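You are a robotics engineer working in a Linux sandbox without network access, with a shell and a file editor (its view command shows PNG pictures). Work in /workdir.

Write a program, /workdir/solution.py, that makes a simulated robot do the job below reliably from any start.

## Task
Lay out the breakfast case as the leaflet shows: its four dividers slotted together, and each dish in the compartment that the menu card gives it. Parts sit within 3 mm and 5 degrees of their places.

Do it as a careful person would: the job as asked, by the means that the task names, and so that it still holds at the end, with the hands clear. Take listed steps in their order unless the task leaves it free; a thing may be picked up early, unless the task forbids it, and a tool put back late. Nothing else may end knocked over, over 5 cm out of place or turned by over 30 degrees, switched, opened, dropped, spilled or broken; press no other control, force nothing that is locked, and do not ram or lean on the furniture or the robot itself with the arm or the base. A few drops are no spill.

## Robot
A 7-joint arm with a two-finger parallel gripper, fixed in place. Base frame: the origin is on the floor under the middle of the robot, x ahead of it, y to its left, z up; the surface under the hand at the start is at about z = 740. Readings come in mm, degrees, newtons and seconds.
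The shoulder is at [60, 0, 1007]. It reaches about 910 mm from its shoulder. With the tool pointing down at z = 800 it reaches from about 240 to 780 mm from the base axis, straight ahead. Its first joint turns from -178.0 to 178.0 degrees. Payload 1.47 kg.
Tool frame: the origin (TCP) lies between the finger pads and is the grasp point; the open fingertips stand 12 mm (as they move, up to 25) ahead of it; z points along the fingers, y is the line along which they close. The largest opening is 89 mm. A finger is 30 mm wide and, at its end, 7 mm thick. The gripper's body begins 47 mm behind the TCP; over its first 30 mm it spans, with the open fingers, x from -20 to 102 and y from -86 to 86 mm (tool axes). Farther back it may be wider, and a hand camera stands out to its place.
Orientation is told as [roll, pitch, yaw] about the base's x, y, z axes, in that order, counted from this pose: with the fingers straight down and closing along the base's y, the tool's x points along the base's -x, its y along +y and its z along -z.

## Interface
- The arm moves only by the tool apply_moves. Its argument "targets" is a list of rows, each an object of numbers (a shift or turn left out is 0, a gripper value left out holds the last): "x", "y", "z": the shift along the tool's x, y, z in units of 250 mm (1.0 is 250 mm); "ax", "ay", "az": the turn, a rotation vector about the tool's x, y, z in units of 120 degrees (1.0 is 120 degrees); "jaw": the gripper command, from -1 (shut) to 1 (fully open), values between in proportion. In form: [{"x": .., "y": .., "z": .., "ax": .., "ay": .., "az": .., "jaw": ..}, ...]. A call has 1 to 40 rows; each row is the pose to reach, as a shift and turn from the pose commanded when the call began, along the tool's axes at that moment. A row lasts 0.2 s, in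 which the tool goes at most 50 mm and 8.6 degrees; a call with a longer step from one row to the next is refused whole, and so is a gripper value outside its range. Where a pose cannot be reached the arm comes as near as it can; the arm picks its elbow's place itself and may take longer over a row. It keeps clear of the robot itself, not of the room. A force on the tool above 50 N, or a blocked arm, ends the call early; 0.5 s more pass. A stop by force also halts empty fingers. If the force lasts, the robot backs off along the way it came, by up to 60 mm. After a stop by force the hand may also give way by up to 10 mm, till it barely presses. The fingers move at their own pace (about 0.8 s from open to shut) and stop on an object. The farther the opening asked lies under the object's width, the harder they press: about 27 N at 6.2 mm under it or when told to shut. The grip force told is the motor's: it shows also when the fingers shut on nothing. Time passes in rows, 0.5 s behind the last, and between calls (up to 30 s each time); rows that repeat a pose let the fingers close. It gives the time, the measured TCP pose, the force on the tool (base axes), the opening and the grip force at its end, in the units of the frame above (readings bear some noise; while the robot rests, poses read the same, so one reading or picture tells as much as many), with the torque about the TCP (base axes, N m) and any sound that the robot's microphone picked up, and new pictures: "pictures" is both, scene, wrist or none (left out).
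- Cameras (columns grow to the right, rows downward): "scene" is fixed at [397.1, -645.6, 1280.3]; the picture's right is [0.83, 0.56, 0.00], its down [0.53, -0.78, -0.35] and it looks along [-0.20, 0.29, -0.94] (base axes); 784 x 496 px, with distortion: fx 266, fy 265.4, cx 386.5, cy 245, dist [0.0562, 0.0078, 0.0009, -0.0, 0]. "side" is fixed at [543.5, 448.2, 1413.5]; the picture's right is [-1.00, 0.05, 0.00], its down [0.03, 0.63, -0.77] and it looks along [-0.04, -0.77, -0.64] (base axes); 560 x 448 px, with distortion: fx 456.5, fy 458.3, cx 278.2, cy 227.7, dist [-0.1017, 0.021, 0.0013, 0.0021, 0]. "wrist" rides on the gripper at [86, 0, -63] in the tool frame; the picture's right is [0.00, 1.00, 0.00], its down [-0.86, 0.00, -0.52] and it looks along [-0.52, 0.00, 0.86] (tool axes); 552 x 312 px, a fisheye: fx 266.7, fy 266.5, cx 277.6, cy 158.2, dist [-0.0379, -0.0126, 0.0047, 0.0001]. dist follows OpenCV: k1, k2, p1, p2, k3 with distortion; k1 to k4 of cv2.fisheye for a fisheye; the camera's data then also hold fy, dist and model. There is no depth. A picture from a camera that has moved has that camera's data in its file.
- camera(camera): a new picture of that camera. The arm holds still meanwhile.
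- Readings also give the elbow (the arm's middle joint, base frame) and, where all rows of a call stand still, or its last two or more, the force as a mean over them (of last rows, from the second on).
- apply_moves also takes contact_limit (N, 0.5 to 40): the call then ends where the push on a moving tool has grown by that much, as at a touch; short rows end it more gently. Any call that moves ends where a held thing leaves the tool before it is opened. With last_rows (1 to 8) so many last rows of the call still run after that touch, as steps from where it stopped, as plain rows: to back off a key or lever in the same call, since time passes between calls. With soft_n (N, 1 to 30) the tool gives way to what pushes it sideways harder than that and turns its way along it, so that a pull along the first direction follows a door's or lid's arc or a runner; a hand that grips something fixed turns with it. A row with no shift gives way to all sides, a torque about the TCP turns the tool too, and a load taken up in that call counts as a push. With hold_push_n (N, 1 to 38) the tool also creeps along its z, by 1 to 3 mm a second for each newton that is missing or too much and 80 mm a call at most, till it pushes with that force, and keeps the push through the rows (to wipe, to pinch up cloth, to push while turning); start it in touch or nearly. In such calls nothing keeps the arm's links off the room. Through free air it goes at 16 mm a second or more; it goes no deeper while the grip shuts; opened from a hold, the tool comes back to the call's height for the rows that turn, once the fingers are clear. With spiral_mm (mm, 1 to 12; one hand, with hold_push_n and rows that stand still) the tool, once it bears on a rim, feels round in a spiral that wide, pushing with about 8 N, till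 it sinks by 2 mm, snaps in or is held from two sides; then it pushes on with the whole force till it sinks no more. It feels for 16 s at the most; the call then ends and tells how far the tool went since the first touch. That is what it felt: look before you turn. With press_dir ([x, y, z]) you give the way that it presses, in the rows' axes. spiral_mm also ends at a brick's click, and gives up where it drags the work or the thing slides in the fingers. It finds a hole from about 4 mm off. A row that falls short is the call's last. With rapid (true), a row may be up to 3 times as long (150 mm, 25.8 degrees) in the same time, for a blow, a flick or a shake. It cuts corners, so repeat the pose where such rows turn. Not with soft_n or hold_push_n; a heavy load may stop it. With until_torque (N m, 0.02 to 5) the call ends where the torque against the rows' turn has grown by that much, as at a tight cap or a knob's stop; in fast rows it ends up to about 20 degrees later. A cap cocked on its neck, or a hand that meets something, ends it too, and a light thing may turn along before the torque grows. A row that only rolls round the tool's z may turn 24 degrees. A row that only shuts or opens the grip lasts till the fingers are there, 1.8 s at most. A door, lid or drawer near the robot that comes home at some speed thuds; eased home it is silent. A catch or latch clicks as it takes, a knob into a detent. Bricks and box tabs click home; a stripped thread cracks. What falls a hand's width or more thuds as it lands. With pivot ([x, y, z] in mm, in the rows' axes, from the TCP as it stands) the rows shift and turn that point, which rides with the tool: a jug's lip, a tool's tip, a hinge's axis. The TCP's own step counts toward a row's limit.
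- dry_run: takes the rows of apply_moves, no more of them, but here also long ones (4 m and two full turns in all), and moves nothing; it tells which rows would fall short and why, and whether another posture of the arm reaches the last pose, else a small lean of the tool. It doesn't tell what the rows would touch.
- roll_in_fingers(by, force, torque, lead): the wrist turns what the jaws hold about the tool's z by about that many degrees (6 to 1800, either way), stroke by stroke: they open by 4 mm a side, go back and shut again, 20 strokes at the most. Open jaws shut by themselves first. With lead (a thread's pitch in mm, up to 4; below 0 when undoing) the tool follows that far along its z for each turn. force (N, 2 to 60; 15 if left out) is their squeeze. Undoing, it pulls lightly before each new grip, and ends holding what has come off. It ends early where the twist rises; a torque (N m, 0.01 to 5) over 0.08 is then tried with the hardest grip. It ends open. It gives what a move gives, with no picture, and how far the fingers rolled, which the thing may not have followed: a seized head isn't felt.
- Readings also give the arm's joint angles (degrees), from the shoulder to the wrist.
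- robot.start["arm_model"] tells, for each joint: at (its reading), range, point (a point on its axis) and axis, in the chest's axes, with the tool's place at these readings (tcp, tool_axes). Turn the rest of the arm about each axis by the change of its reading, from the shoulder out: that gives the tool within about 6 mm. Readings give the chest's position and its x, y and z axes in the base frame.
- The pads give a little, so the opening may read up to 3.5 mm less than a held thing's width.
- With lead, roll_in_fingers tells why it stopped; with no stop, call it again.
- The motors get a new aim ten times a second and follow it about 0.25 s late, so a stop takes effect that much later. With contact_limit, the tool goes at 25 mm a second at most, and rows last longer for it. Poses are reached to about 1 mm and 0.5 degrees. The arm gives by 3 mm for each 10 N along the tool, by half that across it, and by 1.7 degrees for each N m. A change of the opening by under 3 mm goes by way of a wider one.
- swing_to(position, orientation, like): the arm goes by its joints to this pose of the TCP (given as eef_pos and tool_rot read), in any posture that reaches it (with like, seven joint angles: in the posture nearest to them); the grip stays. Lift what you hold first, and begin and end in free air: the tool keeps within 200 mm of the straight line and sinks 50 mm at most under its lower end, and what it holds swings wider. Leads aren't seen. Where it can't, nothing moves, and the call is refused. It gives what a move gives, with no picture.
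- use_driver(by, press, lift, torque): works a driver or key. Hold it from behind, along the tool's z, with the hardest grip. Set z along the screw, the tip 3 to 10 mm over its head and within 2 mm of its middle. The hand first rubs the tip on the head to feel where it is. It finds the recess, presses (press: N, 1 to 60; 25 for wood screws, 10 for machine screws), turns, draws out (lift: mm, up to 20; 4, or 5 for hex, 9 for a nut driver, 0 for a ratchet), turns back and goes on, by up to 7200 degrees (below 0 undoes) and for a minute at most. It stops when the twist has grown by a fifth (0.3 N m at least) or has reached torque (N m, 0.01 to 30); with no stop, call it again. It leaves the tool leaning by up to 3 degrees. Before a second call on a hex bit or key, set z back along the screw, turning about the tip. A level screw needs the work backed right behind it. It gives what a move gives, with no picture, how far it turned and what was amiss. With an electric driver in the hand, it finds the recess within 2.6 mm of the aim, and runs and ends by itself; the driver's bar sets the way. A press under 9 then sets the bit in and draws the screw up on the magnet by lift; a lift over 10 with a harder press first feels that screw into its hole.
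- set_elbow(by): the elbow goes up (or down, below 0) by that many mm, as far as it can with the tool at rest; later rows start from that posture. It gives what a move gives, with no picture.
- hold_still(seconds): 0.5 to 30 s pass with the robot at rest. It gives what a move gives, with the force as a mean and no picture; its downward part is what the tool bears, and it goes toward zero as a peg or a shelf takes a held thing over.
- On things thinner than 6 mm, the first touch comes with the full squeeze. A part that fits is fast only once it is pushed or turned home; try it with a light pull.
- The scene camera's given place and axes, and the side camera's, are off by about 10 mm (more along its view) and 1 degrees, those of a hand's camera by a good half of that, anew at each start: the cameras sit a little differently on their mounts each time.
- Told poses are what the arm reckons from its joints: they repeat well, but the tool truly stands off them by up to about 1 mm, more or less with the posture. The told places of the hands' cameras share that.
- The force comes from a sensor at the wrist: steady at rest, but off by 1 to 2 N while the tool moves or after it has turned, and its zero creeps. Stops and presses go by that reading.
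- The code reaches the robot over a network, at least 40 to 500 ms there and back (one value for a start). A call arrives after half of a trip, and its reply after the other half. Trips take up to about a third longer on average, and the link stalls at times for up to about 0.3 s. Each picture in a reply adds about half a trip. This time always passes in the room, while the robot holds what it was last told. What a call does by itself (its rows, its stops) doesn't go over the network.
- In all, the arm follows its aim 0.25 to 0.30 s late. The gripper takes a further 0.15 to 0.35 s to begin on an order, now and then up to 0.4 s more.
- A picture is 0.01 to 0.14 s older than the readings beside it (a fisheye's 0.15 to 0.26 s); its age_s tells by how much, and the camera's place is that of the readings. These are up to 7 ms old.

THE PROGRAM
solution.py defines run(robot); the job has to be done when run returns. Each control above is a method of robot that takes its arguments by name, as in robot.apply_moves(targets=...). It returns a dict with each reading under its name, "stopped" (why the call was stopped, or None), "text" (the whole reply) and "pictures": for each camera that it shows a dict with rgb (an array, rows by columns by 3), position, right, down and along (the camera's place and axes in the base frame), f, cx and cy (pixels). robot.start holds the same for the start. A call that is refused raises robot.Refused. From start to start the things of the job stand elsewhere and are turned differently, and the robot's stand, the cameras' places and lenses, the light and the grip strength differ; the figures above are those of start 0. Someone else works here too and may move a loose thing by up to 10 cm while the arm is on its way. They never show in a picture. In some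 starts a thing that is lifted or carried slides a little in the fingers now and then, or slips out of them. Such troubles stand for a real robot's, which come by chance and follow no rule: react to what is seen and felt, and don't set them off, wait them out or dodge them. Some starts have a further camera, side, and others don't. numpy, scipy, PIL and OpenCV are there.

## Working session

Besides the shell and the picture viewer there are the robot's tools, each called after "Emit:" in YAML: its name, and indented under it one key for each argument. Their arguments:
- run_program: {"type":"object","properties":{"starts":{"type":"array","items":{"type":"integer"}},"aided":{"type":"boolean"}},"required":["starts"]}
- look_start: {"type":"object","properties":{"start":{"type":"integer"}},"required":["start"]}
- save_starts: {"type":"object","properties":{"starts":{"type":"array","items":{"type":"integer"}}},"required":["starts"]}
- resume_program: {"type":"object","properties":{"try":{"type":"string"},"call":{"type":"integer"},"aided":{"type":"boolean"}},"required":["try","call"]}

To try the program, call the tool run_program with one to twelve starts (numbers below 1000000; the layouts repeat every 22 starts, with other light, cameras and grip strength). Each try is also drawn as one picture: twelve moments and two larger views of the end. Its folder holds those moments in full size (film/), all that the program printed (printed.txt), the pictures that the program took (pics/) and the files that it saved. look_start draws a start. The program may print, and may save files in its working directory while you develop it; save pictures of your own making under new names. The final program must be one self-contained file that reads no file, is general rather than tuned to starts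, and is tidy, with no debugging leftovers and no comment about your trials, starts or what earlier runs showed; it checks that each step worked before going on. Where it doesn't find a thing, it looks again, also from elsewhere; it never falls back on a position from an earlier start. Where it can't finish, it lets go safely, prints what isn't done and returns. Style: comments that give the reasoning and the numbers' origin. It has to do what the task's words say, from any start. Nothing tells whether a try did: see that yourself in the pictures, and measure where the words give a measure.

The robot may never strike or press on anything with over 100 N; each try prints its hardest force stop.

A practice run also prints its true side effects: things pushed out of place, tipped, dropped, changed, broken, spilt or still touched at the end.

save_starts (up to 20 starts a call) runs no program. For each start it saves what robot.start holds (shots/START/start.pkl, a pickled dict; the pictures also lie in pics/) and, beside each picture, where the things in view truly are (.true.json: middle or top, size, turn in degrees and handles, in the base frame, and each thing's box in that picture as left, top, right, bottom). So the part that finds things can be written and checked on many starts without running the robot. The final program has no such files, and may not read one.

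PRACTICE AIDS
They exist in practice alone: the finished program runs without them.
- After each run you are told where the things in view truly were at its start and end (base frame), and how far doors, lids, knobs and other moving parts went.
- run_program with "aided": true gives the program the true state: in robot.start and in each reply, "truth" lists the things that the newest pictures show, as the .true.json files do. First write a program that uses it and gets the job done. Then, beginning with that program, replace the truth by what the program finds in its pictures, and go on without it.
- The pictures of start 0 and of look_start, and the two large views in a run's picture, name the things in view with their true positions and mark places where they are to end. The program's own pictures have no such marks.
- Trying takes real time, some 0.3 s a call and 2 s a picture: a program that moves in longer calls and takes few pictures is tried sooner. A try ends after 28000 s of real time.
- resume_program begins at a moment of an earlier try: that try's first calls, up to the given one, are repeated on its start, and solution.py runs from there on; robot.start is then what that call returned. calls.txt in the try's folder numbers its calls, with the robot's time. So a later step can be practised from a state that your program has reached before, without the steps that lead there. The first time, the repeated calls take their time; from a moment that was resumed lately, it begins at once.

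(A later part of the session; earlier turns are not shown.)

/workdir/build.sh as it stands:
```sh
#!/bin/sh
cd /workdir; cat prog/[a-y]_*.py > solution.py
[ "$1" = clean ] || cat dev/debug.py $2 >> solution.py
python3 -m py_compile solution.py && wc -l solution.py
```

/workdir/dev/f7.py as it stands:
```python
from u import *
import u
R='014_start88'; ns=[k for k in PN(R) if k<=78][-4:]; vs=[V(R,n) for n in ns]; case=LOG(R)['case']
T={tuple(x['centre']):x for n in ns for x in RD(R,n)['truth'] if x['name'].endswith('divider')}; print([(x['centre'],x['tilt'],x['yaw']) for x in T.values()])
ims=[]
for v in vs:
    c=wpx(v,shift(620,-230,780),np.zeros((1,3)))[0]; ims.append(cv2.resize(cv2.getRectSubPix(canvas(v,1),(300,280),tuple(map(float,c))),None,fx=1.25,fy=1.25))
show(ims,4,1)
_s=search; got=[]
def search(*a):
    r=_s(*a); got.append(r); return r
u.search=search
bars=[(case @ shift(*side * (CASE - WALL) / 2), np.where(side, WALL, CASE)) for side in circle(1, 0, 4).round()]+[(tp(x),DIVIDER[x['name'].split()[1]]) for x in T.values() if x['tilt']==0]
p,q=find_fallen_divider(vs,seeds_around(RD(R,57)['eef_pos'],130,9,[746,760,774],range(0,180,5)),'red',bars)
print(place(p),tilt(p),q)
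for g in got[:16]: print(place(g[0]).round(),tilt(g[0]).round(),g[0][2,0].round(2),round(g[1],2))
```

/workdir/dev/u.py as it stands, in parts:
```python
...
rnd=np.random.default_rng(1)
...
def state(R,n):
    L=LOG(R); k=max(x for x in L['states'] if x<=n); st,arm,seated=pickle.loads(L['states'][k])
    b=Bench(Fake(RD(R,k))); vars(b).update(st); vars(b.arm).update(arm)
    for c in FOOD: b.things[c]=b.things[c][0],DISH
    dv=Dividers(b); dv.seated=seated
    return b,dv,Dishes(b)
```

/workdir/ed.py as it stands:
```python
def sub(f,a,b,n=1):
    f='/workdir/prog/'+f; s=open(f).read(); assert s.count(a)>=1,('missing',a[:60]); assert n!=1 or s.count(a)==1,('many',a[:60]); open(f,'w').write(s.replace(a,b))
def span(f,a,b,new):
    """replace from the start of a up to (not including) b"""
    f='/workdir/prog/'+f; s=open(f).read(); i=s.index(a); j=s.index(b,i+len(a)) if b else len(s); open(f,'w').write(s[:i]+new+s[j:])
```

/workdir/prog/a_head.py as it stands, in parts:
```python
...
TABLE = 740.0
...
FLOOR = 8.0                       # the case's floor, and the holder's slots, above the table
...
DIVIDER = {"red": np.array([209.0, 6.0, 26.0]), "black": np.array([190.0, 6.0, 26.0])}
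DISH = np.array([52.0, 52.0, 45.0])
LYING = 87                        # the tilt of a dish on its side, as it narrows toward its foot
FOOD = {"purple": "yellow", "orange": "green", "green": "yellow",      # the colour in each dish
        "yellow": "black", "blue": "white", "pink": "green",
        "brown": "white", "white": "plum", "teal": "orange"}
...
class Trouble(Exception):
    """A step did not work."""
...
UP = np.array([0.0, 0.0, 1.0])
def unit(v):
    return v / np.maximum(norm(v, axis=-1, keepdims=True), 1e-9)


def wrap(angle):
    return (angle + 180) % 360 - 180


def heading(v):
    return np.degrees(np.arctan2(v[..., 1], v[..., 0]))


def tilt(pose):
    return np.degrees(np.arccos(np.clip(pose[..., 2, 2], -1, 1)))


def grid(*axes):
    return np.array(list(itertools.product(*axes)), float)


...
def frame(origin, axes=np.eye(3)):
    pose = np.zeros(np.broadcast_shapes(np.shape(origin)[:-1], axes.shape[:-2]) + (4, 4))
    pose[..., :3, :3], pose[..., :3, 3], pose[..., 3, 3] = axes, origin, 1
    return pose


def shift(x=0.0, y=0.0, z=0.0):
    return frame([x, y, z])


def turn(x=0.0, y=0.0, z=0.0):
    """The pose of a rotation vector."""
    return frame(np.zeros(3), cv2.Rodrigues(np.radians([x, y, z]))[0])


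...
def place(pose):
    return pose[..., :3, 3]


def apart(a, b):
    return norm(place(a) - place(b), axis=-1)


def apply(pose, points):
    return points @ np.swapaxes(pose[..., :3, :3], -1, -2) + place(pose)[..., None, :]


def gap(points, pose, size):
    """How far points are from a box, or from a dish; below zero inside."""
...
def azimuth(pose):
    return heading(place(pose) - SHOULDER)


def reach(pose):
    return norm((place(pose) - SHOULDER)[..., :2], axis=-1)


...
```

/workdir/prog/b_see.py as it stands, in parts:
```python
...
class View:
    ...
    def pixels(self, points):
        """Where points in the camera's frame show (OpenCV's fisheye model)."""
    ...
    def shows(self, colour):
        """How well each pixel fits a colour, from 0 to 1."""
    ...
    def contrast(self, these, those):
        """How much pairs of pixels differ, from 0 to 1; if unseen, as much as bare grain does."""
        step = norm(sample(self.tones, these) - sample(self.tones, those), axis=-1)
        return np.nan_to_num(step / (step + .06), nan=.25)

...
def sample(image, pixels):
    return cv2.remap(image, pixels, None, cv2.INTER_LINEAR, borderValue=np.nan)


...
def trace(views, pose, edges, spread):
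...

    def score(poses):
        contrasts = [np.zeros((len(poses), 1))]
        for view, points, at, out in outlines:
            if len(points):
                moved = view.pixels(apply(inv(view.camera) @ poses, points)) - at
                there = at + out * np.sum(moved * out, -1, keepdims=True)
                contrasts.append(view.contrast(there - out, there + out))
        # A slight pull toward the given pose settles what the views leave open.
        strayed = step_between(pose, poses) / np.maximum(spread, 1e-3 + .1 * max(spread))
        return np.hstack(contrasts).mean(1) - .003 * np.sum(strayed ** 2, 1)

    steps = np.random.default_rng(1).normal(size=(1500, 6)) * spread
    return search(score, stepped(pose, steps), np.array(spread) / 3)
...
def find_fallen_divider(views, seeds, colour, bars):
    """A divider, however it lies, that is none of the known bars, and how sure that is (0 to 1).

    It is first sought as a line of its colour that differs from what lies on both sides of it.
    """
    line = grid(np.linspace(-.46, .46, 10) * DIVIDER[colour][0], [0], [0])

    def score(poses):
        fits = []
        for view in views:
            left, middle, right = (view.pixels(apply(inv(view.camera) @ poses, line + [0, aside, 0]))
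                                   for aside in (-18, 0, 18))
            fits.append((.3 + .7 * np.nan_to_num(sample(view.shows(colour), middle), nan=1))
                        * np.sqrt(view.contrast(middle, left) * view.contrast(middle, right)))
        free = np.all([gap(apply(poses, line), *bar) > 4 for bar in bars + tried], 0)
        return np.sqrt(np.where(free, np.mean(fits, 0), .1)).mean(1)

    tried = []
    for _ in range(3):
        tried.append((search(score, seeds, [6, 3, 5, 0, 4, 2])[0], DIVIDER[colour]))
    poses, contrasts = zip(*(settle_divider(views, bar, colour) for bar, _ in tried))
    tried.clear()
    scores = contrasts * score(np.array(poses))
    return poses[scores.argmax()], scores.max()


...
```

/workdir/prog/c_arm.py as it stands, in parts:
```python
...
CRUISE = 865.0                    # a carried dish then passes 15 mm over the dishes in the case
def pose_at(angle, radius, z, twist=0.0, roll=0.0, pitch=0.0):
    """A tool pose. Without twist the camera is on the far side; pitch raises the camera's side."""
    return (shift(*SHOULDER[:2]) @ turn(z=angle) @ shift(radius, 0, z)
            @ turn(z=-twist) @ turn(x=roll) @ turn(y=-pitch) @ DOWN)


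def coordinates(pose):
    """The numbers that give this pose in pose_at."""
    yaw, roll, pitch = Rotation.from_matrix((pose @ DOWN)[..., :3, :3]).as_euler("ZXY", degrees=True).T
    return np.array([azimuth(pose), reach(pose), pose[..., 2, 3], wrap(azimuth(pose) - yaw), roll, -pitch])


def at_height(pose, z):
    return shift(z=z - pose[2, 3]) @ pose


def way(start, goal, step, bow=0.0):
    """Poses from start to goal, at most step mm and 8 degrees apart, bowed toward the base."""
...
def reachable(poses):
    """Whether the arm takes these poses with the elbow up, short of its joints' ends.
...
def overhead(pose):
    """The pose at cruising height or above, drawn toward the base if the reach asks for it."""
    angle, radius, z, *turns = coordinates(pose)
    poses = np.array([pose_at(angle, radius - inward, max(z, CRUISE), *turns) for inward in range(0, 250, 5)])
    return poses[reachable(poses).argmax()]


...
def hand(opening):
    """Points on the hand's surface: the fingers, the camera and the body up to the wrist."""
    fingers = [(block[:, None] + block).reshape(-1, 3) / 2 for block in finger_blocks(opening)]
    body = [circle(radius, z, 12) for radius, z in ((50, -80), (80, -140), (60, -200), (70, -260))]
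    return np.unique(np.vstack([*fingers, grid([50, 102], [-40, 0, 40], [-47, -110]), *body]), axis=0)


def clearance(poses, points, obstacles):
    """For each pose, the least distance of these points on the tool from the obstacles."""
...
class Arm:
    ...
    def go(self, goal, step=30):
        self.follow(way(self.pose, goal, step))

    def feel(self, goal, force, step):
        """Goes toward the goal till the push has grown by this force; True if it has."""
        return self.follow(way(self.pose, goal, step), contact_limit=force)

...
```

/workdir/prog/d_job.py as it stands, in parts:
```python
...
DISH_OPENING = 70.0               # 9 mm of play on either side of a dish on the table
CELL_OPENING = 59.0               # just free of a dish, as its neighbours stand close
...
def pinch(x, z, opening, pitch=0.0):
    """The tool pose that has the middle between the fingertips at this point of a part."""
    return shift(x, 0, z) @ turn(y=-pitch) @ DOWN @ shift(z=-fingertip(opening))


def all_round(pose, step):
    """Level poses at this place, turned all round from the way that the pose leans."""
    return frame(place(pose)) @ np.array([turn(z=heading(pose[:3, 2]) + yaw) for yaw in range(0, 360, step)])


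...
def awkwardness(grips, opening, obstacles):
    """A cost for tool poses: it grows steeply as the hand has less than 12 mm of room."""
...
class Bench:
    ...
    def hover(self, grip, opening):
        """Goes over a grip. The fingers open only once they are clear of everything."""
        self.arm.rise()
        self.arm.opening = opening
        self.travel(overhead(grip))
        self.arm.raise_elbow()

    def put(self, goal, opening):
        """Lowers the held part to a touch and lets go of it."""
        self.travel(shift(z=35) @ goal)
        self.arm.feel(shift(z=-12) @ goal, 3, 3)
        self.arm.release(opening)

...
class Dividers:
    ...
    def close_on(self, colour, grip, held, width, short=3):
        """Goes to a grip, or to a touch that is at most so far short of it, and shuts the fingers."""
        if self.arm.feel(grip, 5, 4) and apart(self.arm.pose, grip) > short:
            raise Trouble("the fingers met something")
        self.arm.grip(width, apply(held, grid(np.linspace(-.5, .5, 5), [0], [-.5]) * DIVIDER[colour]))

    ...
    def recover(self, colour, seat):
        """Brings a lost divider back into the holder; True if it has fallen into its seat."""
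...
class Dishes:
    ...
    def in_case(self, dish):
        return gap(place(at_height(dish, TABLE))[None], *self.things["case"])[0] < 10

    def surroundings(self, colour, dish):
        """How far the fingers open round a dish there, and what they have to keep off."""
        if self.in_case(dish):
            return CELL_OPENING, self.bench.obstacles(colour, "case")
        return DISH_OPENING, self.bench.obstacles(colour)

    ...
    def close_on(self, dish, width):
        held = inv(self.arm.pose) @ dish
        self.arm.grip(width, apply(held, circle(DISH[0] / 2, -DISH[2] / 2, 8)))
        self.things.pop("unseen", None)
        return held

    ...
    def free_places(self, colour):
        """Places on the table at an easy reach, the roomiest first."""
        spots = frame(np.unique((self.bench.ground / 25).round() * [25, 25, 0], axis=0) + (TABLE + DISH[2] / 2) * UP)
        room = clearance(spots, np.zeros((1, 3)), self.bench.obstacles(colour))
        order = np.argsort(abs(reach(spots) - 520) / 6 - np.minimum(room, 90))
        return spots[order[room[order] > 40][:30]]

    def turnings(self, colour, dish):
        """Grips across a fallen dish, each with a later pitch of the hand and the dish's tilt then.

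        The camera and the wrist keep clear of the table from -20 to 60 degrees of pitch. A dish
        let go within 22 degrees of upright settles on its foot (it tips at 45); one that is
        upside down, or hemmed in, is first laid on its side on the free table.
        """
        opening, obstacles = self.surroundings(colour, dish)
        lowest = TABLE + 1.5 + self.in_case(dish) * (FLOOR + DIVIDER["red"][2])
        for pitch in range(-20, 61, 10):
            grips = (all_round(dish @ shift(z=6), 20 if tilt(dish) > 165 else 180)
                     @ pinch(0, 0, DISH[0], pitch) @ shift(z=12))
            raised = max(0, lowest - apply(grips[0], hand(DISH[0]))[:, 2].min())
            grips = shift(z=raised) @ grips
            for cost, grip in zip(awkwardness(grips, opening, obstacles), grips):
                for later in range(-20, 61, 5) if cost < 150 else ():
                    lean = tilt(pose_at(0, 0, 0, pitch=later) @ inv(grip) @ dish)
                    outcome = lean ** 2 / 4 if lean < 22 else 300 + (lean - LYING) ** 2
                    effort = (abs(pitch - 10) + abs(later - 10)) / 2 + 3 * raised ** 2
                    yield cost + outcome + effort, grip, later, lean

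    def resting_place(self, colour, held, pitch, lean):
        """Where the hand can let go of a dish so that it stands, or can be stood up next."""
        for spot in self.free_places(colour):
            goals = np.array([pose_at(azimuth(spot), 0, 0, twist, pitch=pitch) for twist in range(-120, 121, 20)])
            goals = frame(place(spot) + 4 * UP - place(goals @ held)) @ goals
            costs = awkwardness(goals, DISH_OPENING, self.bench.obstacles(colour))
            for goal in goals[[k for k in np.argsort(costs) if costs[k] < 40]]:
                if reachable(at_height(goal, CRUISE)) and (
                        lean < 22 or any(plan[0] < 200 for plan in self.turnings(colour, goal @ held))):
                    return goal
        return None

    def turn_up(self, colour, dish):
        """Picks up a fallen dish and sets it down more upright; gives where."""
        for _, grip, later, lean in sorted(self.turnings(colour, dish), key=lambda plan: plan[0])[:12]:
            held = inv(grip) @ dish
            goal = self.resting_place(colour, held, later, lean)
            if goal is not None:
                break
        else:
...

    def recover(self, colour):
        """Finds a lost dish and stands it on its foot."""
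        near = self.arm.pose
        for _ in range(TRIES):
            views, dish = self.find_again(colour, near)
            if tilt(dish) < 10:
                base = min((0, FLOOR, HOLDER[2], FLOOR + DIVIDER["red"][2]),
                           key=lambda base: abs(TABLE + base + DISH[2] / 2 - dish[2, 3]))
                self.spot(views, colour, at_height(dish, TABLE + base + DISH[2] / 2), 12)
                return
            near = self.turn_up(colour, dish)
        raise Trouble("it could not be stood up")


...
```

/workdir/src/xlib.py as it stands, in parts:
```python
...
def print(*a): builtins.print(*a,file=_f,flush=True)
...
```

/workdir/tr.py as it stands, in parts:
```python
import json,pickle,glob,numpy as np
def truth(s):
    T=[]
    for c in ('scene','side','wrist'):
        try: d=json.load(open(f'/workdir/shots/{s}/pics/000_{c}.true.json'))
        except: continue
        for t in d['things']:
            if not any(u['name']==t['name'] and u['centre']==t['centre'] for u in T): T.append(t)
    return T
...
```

```bash
cd /workdir && python3 - <<'E'
from ed import *
span('b_see.py','''    def score(poses):
        fits = []
        for view in views:
            left, middle''','''    tried = []''','''    def score(poses):
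        points, aside = apply(poses, line), 18 * unit(np.cross(UP, poses[:, None, :3, 0]))
        fits = []
        for view in views:
            left, middle, right = (view.pixels(apply(inv(view.camera), points + side * aside))
                                   for side in (-1, 0, 1))
            fits.append((.3 + .7 * np.nan_to_num(sample(view.shows(colour), middle), nan=1))
                        * np.sqrt(view.contrast(middle, left) * view.contrast(middle, right)))
        free = np.all([gap(points, *bar) > 4 for bar in bars + tried], 0)
        return np.sqrt(np.where(free, np.mean(fits, 0), .1)).mean(1)

''')
E
cd dev && time python3 f5.py && python3 f7.py | head -3; cat mkdrops.py
```

```text
1 black t19: bar q0.90 d9 | q0.62 d[ 0.  2. -2.] dt142 dy-0 10s [0.86, 0.52, 0.44, 0.47, 0.61, 0.48, 0.51, 0.43, 0.66, 0.65, 0.71, 0.49, 0.54, 0.49, 0.59, 0.56, 0.5, 0.56, 0.51, 0.71, 0.67, 0.67, 0.55, 0.47, 0.52, 0.55, 0.55, 0.53, 0.46, 0.56, 0.6, 0.61]
12 black t90: bar q0.94 d7 | q0.68 d[-0.  1. -1.] dt2 dy-0 10s [0.89, 0.45, 0.47, 0.62, 0.51, 0.7, 0.51, 0.6, 0.73, 0.73, 0.67, 0.43, 0.43, 0.45, 0.58, 0.61, 0.44, 0.46, 0.46, 0.73, 0.67, 0.66, 0.55, 0.51, 0.53, 0.68, 0.57, 0.53, 0.5, 0.71, 0.71, 0.71]
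21 red t90: bar q0.86 d8 | q0.59 d[ 0.  1. -0.] dt-1 dy-0 11s [0.79, 0.46, 0.51, 0.56, 0.42, 0.65, 0.44, 0.45, 0.68, 0.69, 0.57, 0.4, 0.4, 0.35, 0.36, 0.35, 0.35, 0.36, 0.34, 0.4, 0.38, 0.4, 0.42, 0.42, 0.38, 0.44, 0.44, 0.42, 0.43, 0.56, 0.54, 0.65]
31 red t7: bar q0.89 d7 | q0.57 d[1. 0. 1.] dt-0 dy-0 11s [0.85, 0.48, 0.47, 0.52, 0.65, 0.48, 0.55, 0.49, 0.67, 0.68, 0.6, 0.5, 0.59, 0.46, 0.59, 0.55, 0.51, 0.59, 0.46, 0.65, 0.55, 0.61, 0.48, 0.45, 0.56, 0.53, 0.5, 0.52, 0.49, 0.6, 0.61, 0.52]
32 black t20: bar q0.81 d81 | q0.60 d[-31. -48. -61.] dt33 dy88 10s [0.8, 0.77, 0.66, 0.79, 0.64, 0.75, 0.69, 0.55, 0.8, 0.74, 0.78, 0.67, 0.68, 0.68, 0.71, 0.66, 0.61, 0.61, 0.6, 0.68, 0.76, 0.7, 0.57, 0.49, 0.48, 0.58, 0.49, 0.49, 0.41, 0.57, 0.58, 0.6]
43 black t91: bar q0.89 d29 | q0.60 d[-0. -2. -0.] dt11 dy-0 11s [0.84, 0.45, 0.53, 0.48, 0.56, 0.46, 0.47, 0.55, 0.55, 0.58, 0.59, 0.63, 0.45, 0.55, 0.59, 0.55, 0.5, 0.44, 0.47, 0.71, 0.61, 0.59, 0.52, 0.45, 0.59, 0.5, 0.61, 0.49, 0.44, 0.6, 0.6, 0.7]
[([613.0, -350.0, 761.0], 0, -135.0), ([715.0, -119.0, 761.0], 0, -147.0), ([622.0, -224.0, 781.0], 12, -141.0), ([744.0, -162.0, 761.0], 0, -147.0)]
[ 621.70111561 -224.16005565  782.59554993] 11.187449091454967 0.5790934569432598
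[ 590. -242.  778.] 11.0 0.2 0.87
from s12 import *
D=[]
for R,cur,ns,at,o in drops(sys.argv[1]):
    L=LOG(R); D.append(dict(run=R,cur=cur,rs=[RD(R,n) for n in ns],ns=ns,at=at,o=o,mount=L['mount'],case=L['case'],things=L['things']))
pickle.dump(D,open(f'/workdir/dev/drops{sys.argv[1]}.pkl','wb')); print(len(D))
real	0m34.170s
user	1m4.255s
sys	0m0.446s
```

```bash
cd /workdir && python3 - <<'E'
from ed import *
span('d_job.py','''    def turnings(self, colour, dish):''','''    def recover(self, colour):
        """Finds a lost dish''','''    def turnings(self, colour, dish):
        """Grips on a fallen dish, each with its opening, a later pitch and the dish's tilt then.

        The camera and the wrist keep clear of the table from -20 to 60 degrees of pitch. A dish
        let go within 22 degrees of upright settles on its foot (it tips at 45); one that is
        upside down, or hemmed in, is first laid on its side on the free table.
        """
        widest, obstacles = self.surroundings(colour, dish)
        lowest = TABLE + 1.5 + self.in_case(dish) * (FLOOR + DIVIDER["red"][2])
        for pitch, opening in grid(range(-20, 61, 10), {widest, CELL_OPENING}):
            grips = (all_round(dish @ shift(z=4), 20 if tilt(dish) > 165 else 90 if tilt(dish) > 75 else 180)
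                     @ pinch(0, 0, DISH[0], pitch) @ shift(z=12))
            raised = max(0, lowest - apply(grips[0], hand(DISH[0]))[:, 2].min())
            grips = shift(z=raised) @ grips
            for cost, grip in zip(awkwardness(grips, opening, obstacles), grips):
                for later in range(-20, 61, 5) if cost < 150 else ():
                    lean = tilt(pose_at(0, 0, 0, pitch=later) @ inv(grip) @ dish)
                    outcome = lean ** 2 / 4 if lean < 22 else 300 + (lean - LYING) ** 2
                    effort = (abs(pitch - 10) + abs(later - 10)) / 2 + 3 * raised ** 2 + 4 * (widest - opening)
                    yield cost + outcome + effort, grip, opening, later, lean

    def resting_place(self, colour, dish, grip, pitch, lean):
        """Where the hand can let go of a dish so that it stands, or can be stood up next."""
        held = inv(grip) @ dish
        for spot in self.free_places(colour):
            goals = np.array([pose_at(azimuth(spot), 0, 0, twist, pitch=pitch) for twist in range(-120, 121, 20)])
            goals = frame(place(spot) + 4 * UP - place(goals @ held)) @ goals
            costs = awkwardness(goals, DISH_OPENING, self.bench.obstacles(colour))
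            for goal in goals[[k for k in np.argsort(costs) if costs[k] < 40]]:
                if reachable(way(overhead(grip), at_height(goal, CRUISE), 30)).all() and (
                        lean < 22 or any(plan[0] < 200 for plan in self.turnings(colour, goal @ held))):
                    return goal
        return None

    def turn_up(self, colour, dish):
        """Picks up a fallen dish and sets it down more upright; gives where."""
        for _, grip, opening, *ending in sorted(self.turnings(colour, dish), key=lambda plan: plan[0])[:12]:
            goal = self.resting_place(colour, dish, grip, *ending)
            if goal is not None:
                break
        else:
            raise Trouble("the hand cannot get at it")
        self.bench.hover(grip, opening)
        self.arm.go(shift(z=50) @ grip, 20)
        if self.arm.feel(grip, 4, 5) and apart(self.arm.pose, grip) > 4:
            raise Trouble("the fingers met something")
        by_its_ends = abs(grip[:3, 1] @ dish[:3, 2]) > .7
        held = self.close_on(dish, DISH[2] if by_its_ends else DISH[0] - 1.5)      # narrower under the rim
        self.bench.put(goal, DISH_OPENING)
        return goal @ held

''')
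E
cd dev && cat > p2.py <<'E'
from u import *
from multiprocessing import Pool
def f(a):
    R,n=a; rnd=np.random.default_rng(n)
    b,dv,ds=state(R,n); out=[]
    for k in range(20):
        while True:
            p=place(b.things[rnd.choice(list(FOOD))][0])[:2]+rnd.normal(size=2)*60; t=rnd.choice([87,87,87,180])
            dish=shift(*p,764.5)@turn(z=rnd.uniform(0,360))@turn(y=t)
            if clearance(dish,np.zeros((1,3)),b.obstacles('green'))>29: break
        t0=time.time(); res='NONE'
        for c,grip,op,later,lean in sorted(ds.turnings('green',dish),key=lambda p:p[0])[:12]:
            g=ds.resting_place('green',dish,grip,later,lean); res='NOPLACE'
            if g is not None:
                res='c%.0f o%d tw%.0f>%.0f p%.0f>%d l%.0f'%(c,op,coordinates(grip)[3],coordinates(g)[3],coordinates(grip)[5],later,lean); break
        if res[0]=='N': res+=' '+str({k:round(float(gap(place(dish)[None],*v)[0])) for k,v in b.things.items() if k!='green' and gap(place(dish)[None],*v)[0]<70})+' tw%.0f'%wrap(azimuth(dish)-heading(dish[:3,2]))
        out.append('t%d r%.0f %s %.0fs'%(t,reach(dish),res,time.time()-t0))
    return R+' '+' | '.join(out)
with Pool(2) as P: print('\n'.join(P.map(f,(('015_start87',241),('013_start85',150),('013_start86',110),('015_start88',100)))))
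E
time python3 p2.py
```

```text
015_start87 t87 r703 c59 o70 tw-131>-101 p-20>60 l7 0s | t87 r565 c304 o70 tw-66>0 p10>10 l87 0s | t180 r653 c538 o70 tw-153>-101 p-20>60 l100 0s | t180 r434 c510 o70 tw49>-101 p-20>60 l100 0s | t87 r619 c425 o59 tw-39>0 p10>10 l87 0s | t87 r623 c55 o70 tw-86>0 p60>-20 l7 0s | t180 r492 c509 o70 tw2>-101 p-20>60 l100 0s | t87 r569 c302 o70 tw-77>0 p10>10 l87 0s | t87 r605 c351 o70 tw-29>-0 p10>10 l87 0s | t87 r466 c64 o70 tw80>-101 p-20>60 l7 0s | t87 r667 c116 o70 tw-148>-101 p-10>60 l17 0s | t87 r633 c300 o70 tw35>0 p10>10 l87 0s | t87 r605 c52 o70 tw-23>-101 p-20>60 l7 0s | t87 r553 NONE {'case': 51, 'blue': 38, 'white': 40} tw52 0s | t180 r571 c509 o70 tw6>-101 p-20>60 l100 0s | t87 r387 c60 o70 tw-63>-101 p-20>60 l7 0s | t87 r630 c56 o70 tw-87>-101 p-20>60 l7 0s | t87 r360 c303 o70 tw-3>-0 p10>10 l87 0s | t180 r730 NOPLACE {'leaflet': 35, 'orange': 37} tw3 185s | t87 r400 c68 o70 tw120>101 p-20>60 l7 0s
013_start85 t87 r705 c321 o70 tw-24>1 p30>10 l87 0s | t87 r493 c213 o70 tw-56>-81 p-10>60 l17 0s | t87 r680 c55 o70 tw-83>-40 p60>-20 l7 0s | t180 r705 c608 o70 tw158>101 p-20>60 l100 0s | t87 r482 c303 o70 tw79>-1 p10>10 l87 0s | t87 r445 c108 o70 tw-94>-81 p-20>60 l7 0s | t180 r489 c512 o70 tw83>101 p-20>60 l100 0s | t180 r842 NOPLACE {} tw-89 185s | t87 r699 c332 o70 tw-40>-1 p40>10 l87 0s | t87 r580 c363 o70 tw-10>-1 p-0>10 l87 0s | t87 r749 c300 o70 tw3>0 p10>10 l87 0s | t87 r420 c138 o59 tw-15>-81 p-20>60 l7 0s | t87 r511 c69 o70 tw-118>-81 p-20>60 l7 0s | t87 r582 c447 o59 tw17>1 p-10>10 l87 0s | t180 r605 c613 o70 tw64>-81 p-20>60 l100 0s | t87 r365 c57 o70 tw-112>-81 p-20>60 l7 0s | t180 r431 c509 o70 tw-4>-81 p-20>60 l100 0s | t87 r714 c269 o59 tw129>101 p-10>60 l17 0s | t180 r649 c511 o70 tw-71>-81 p-20>60 l100 0s | t87 r463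 c229 o59 tw-118>-40 p60>-20 l7 0s
013_start86 t180 r371 c511 o70 tw70>101 p-20>60 l100 0s | t87 r284 c110 o59 tw-70>-81 p-20>60 l7 0s | t87 r603 c58 o70 tw118>101 p-20>60 l7 0s | t180 r547 c510 o70 tw50>101 p-20>60 l100 0s | t87 r443 c142 o59 tw123>101 p-20>60 l7 0s | t87 r692 c110 o70 tw-76>-81 p-10>60 l17 0s | t87 r212 c56 o70 tw-95>-81 p-20>60 l7 0s | t87 r456 c53 o70 tw46>-81 p-20>60 l7 0s | t87 r744 c248 o70 tw63>20 p50>-20 l17 0s | t87 r793 c305 o70 tw-19>0 p20>10 l87 0s | t180 r578 c510 o70 tw47>101 p-20>60 l100 0s | t180 r670 c511 o70 tw-67>101 p-20>60 l100 0s | t180 r549 c510 o70 tw-54>101 p-20>60 l100 0s | t180 r588 c513 o70 tw95>101 p-20>60 l100 0s | t87 r629 c347 o70 tw-23>0 p0>10 l87 0s | t87 r593 c300 o70 tw8>-20 p10>10 l87 0s | t87 r573 c81 o70 tw118>101 p-20>60 l7 0s | t180 r466 c509 o70 tw9>101 p-20>60 l100 0s | t87 r563 c60 o70 tw-142>-81 p-20>60 l7 0s | t87 r328 c62 o70 tw80>101 p-20>60 l7 0s
015_start88 t180 r399 c511 o70 tw-66>-80 p-20>60 l100 0s | t87 r798 c305 o70 tw9>-0 p20>10 l87 0s | t180 r683 c511 o70 tw-77>-80 p-20>60 l100 0s | t180 r636 c547 o70 tw123>-100 p-20>60 l100 1s | t87 r499 c300 o70 tw25>0 p10>10 l87 0s | t87 r305 c55 o70 tw-89>-101 p-20>60 l7 0s | t87 r563 c233 o59 tw-125>-101 p-20>60 l7 0s | t87 r527 c68 o70 tw-93>-101 p-20>60 l7 0s | t87 r413 c55 o70 tw-83>-101 p-20>60 l7 0s | t87 r683 c109 o70 tw56>-101 p-10>60 l17 0s | t87 r349 c251 o70 tw14>-101 p-10>60 l17 0s | t180 r641 c511 o70 tw-65>-80 p-20>60 l100 0s | t180 r333 c509 o70 tw-1>-80 p-20>60 l100 0s | t180 r589 c509 o70 tw-4>-80 p-20>60 l100 0s | t87 r320 c116 o59 tw-74>-101 p-20>60 l7 0s | t87 r616 c157 o59 tw-17>-101 p-10>60 l17 0s | t87 r616 c52 o70 tw15>-101 p-20>60 l7 0s | t180 r598 c545 o70 tw120>-100 p-20>60 l100 0s | t87 r318 c300 o70 tw4>-20 p10>10 l87 0s | t87 r622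 c53 o70 tw-55>-101 p-20>60 l7 0s
real	3m12.141s
user	6m18.333s
sys	0m0.370s
```

```bash
cd /workdir && python3 - <<'E'
from ed import *
sub('d_job.py','''            for goal in goals[[k for k in np.argsort(costs) if costs[k] < 40]]:
                if reachable(way(overhead(grip), at_height(goal, CRUISE), 30)).all() and (
                        lean < 22 or any(plan[0] < 200 for plan in self.turnings(colour, goal @ held))):
''','''            for goal in goals[[k for k in np.argsort(costs) if costs[k] < 40]]:
                lying = all_round(goal @ held, 360)[0] @ turn(y=LYING)
                if reachable(way(overhead(grip), at_height(goal, CRUISE), 30)).all() and (
                        lean < 22 or any(plan[0] < 200 for plan in self.turnings(colour, lying))):
''')
sub('d_job.py','[:30]]','[:12]]')
E
cd dev; time python3 p2.py | tr '|' '\n' | grep -v ' 0s'; cat p1.py
```

```text
from u import *
from tr import truth
class Fake: pass
for s in range(22):
    T=truth(s); j=Job.__new__(Job); j.things={}; j.menu=list(FOOD)
    c=tp([t for t in T if 'case' in t['name']][0]); j.note_case(c if c[:3,1]@(place(c)-SHOULDER)>0 else c@turn(z=180))
    for t in T:
        if 'dish' in t['name']: j.things[t['name'].split()[0]]=(frame([*t['centre'][:2],762.5]),DISH)
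    out=[]; t0=time.time()
    for t in T:
        if t['name'].endswith('divider'):
            col=t['name'].split()[1]
            try:
                d,seat,roll,pitch=j.plan_divider(tp(t),col,shift(0,33,6) if col=='red' else shift(36,0,6)@turn(z=90)); g=divider_grip(d,col,0,pitch)
                out.append('%s(%d,%d,tw%d,%s)'%(col[0],roll,pitch,coordinates(g)[3],reachable(overhead(g))*1))
            except Trouble: out.append('X')
    print(s,*out,[int(round(coordinates(j.plan_dish(c))[5])) for c in FOOD if c in j.things],round(time.time()-t0,1))
real	0m4.668s
user	0m8.837s
sys	0m0.217s
```

```bash
cd /workdir && cd dev && python3 p2.py | tr '|' '\n' | grep -E 'NONE|NOPL'; cd ..; ./build.sh
```

```text
 t87 r553 NONE {'case': 51, 'blue': 38, 'white': 40} tw52 0s 
1578 solution.py
```

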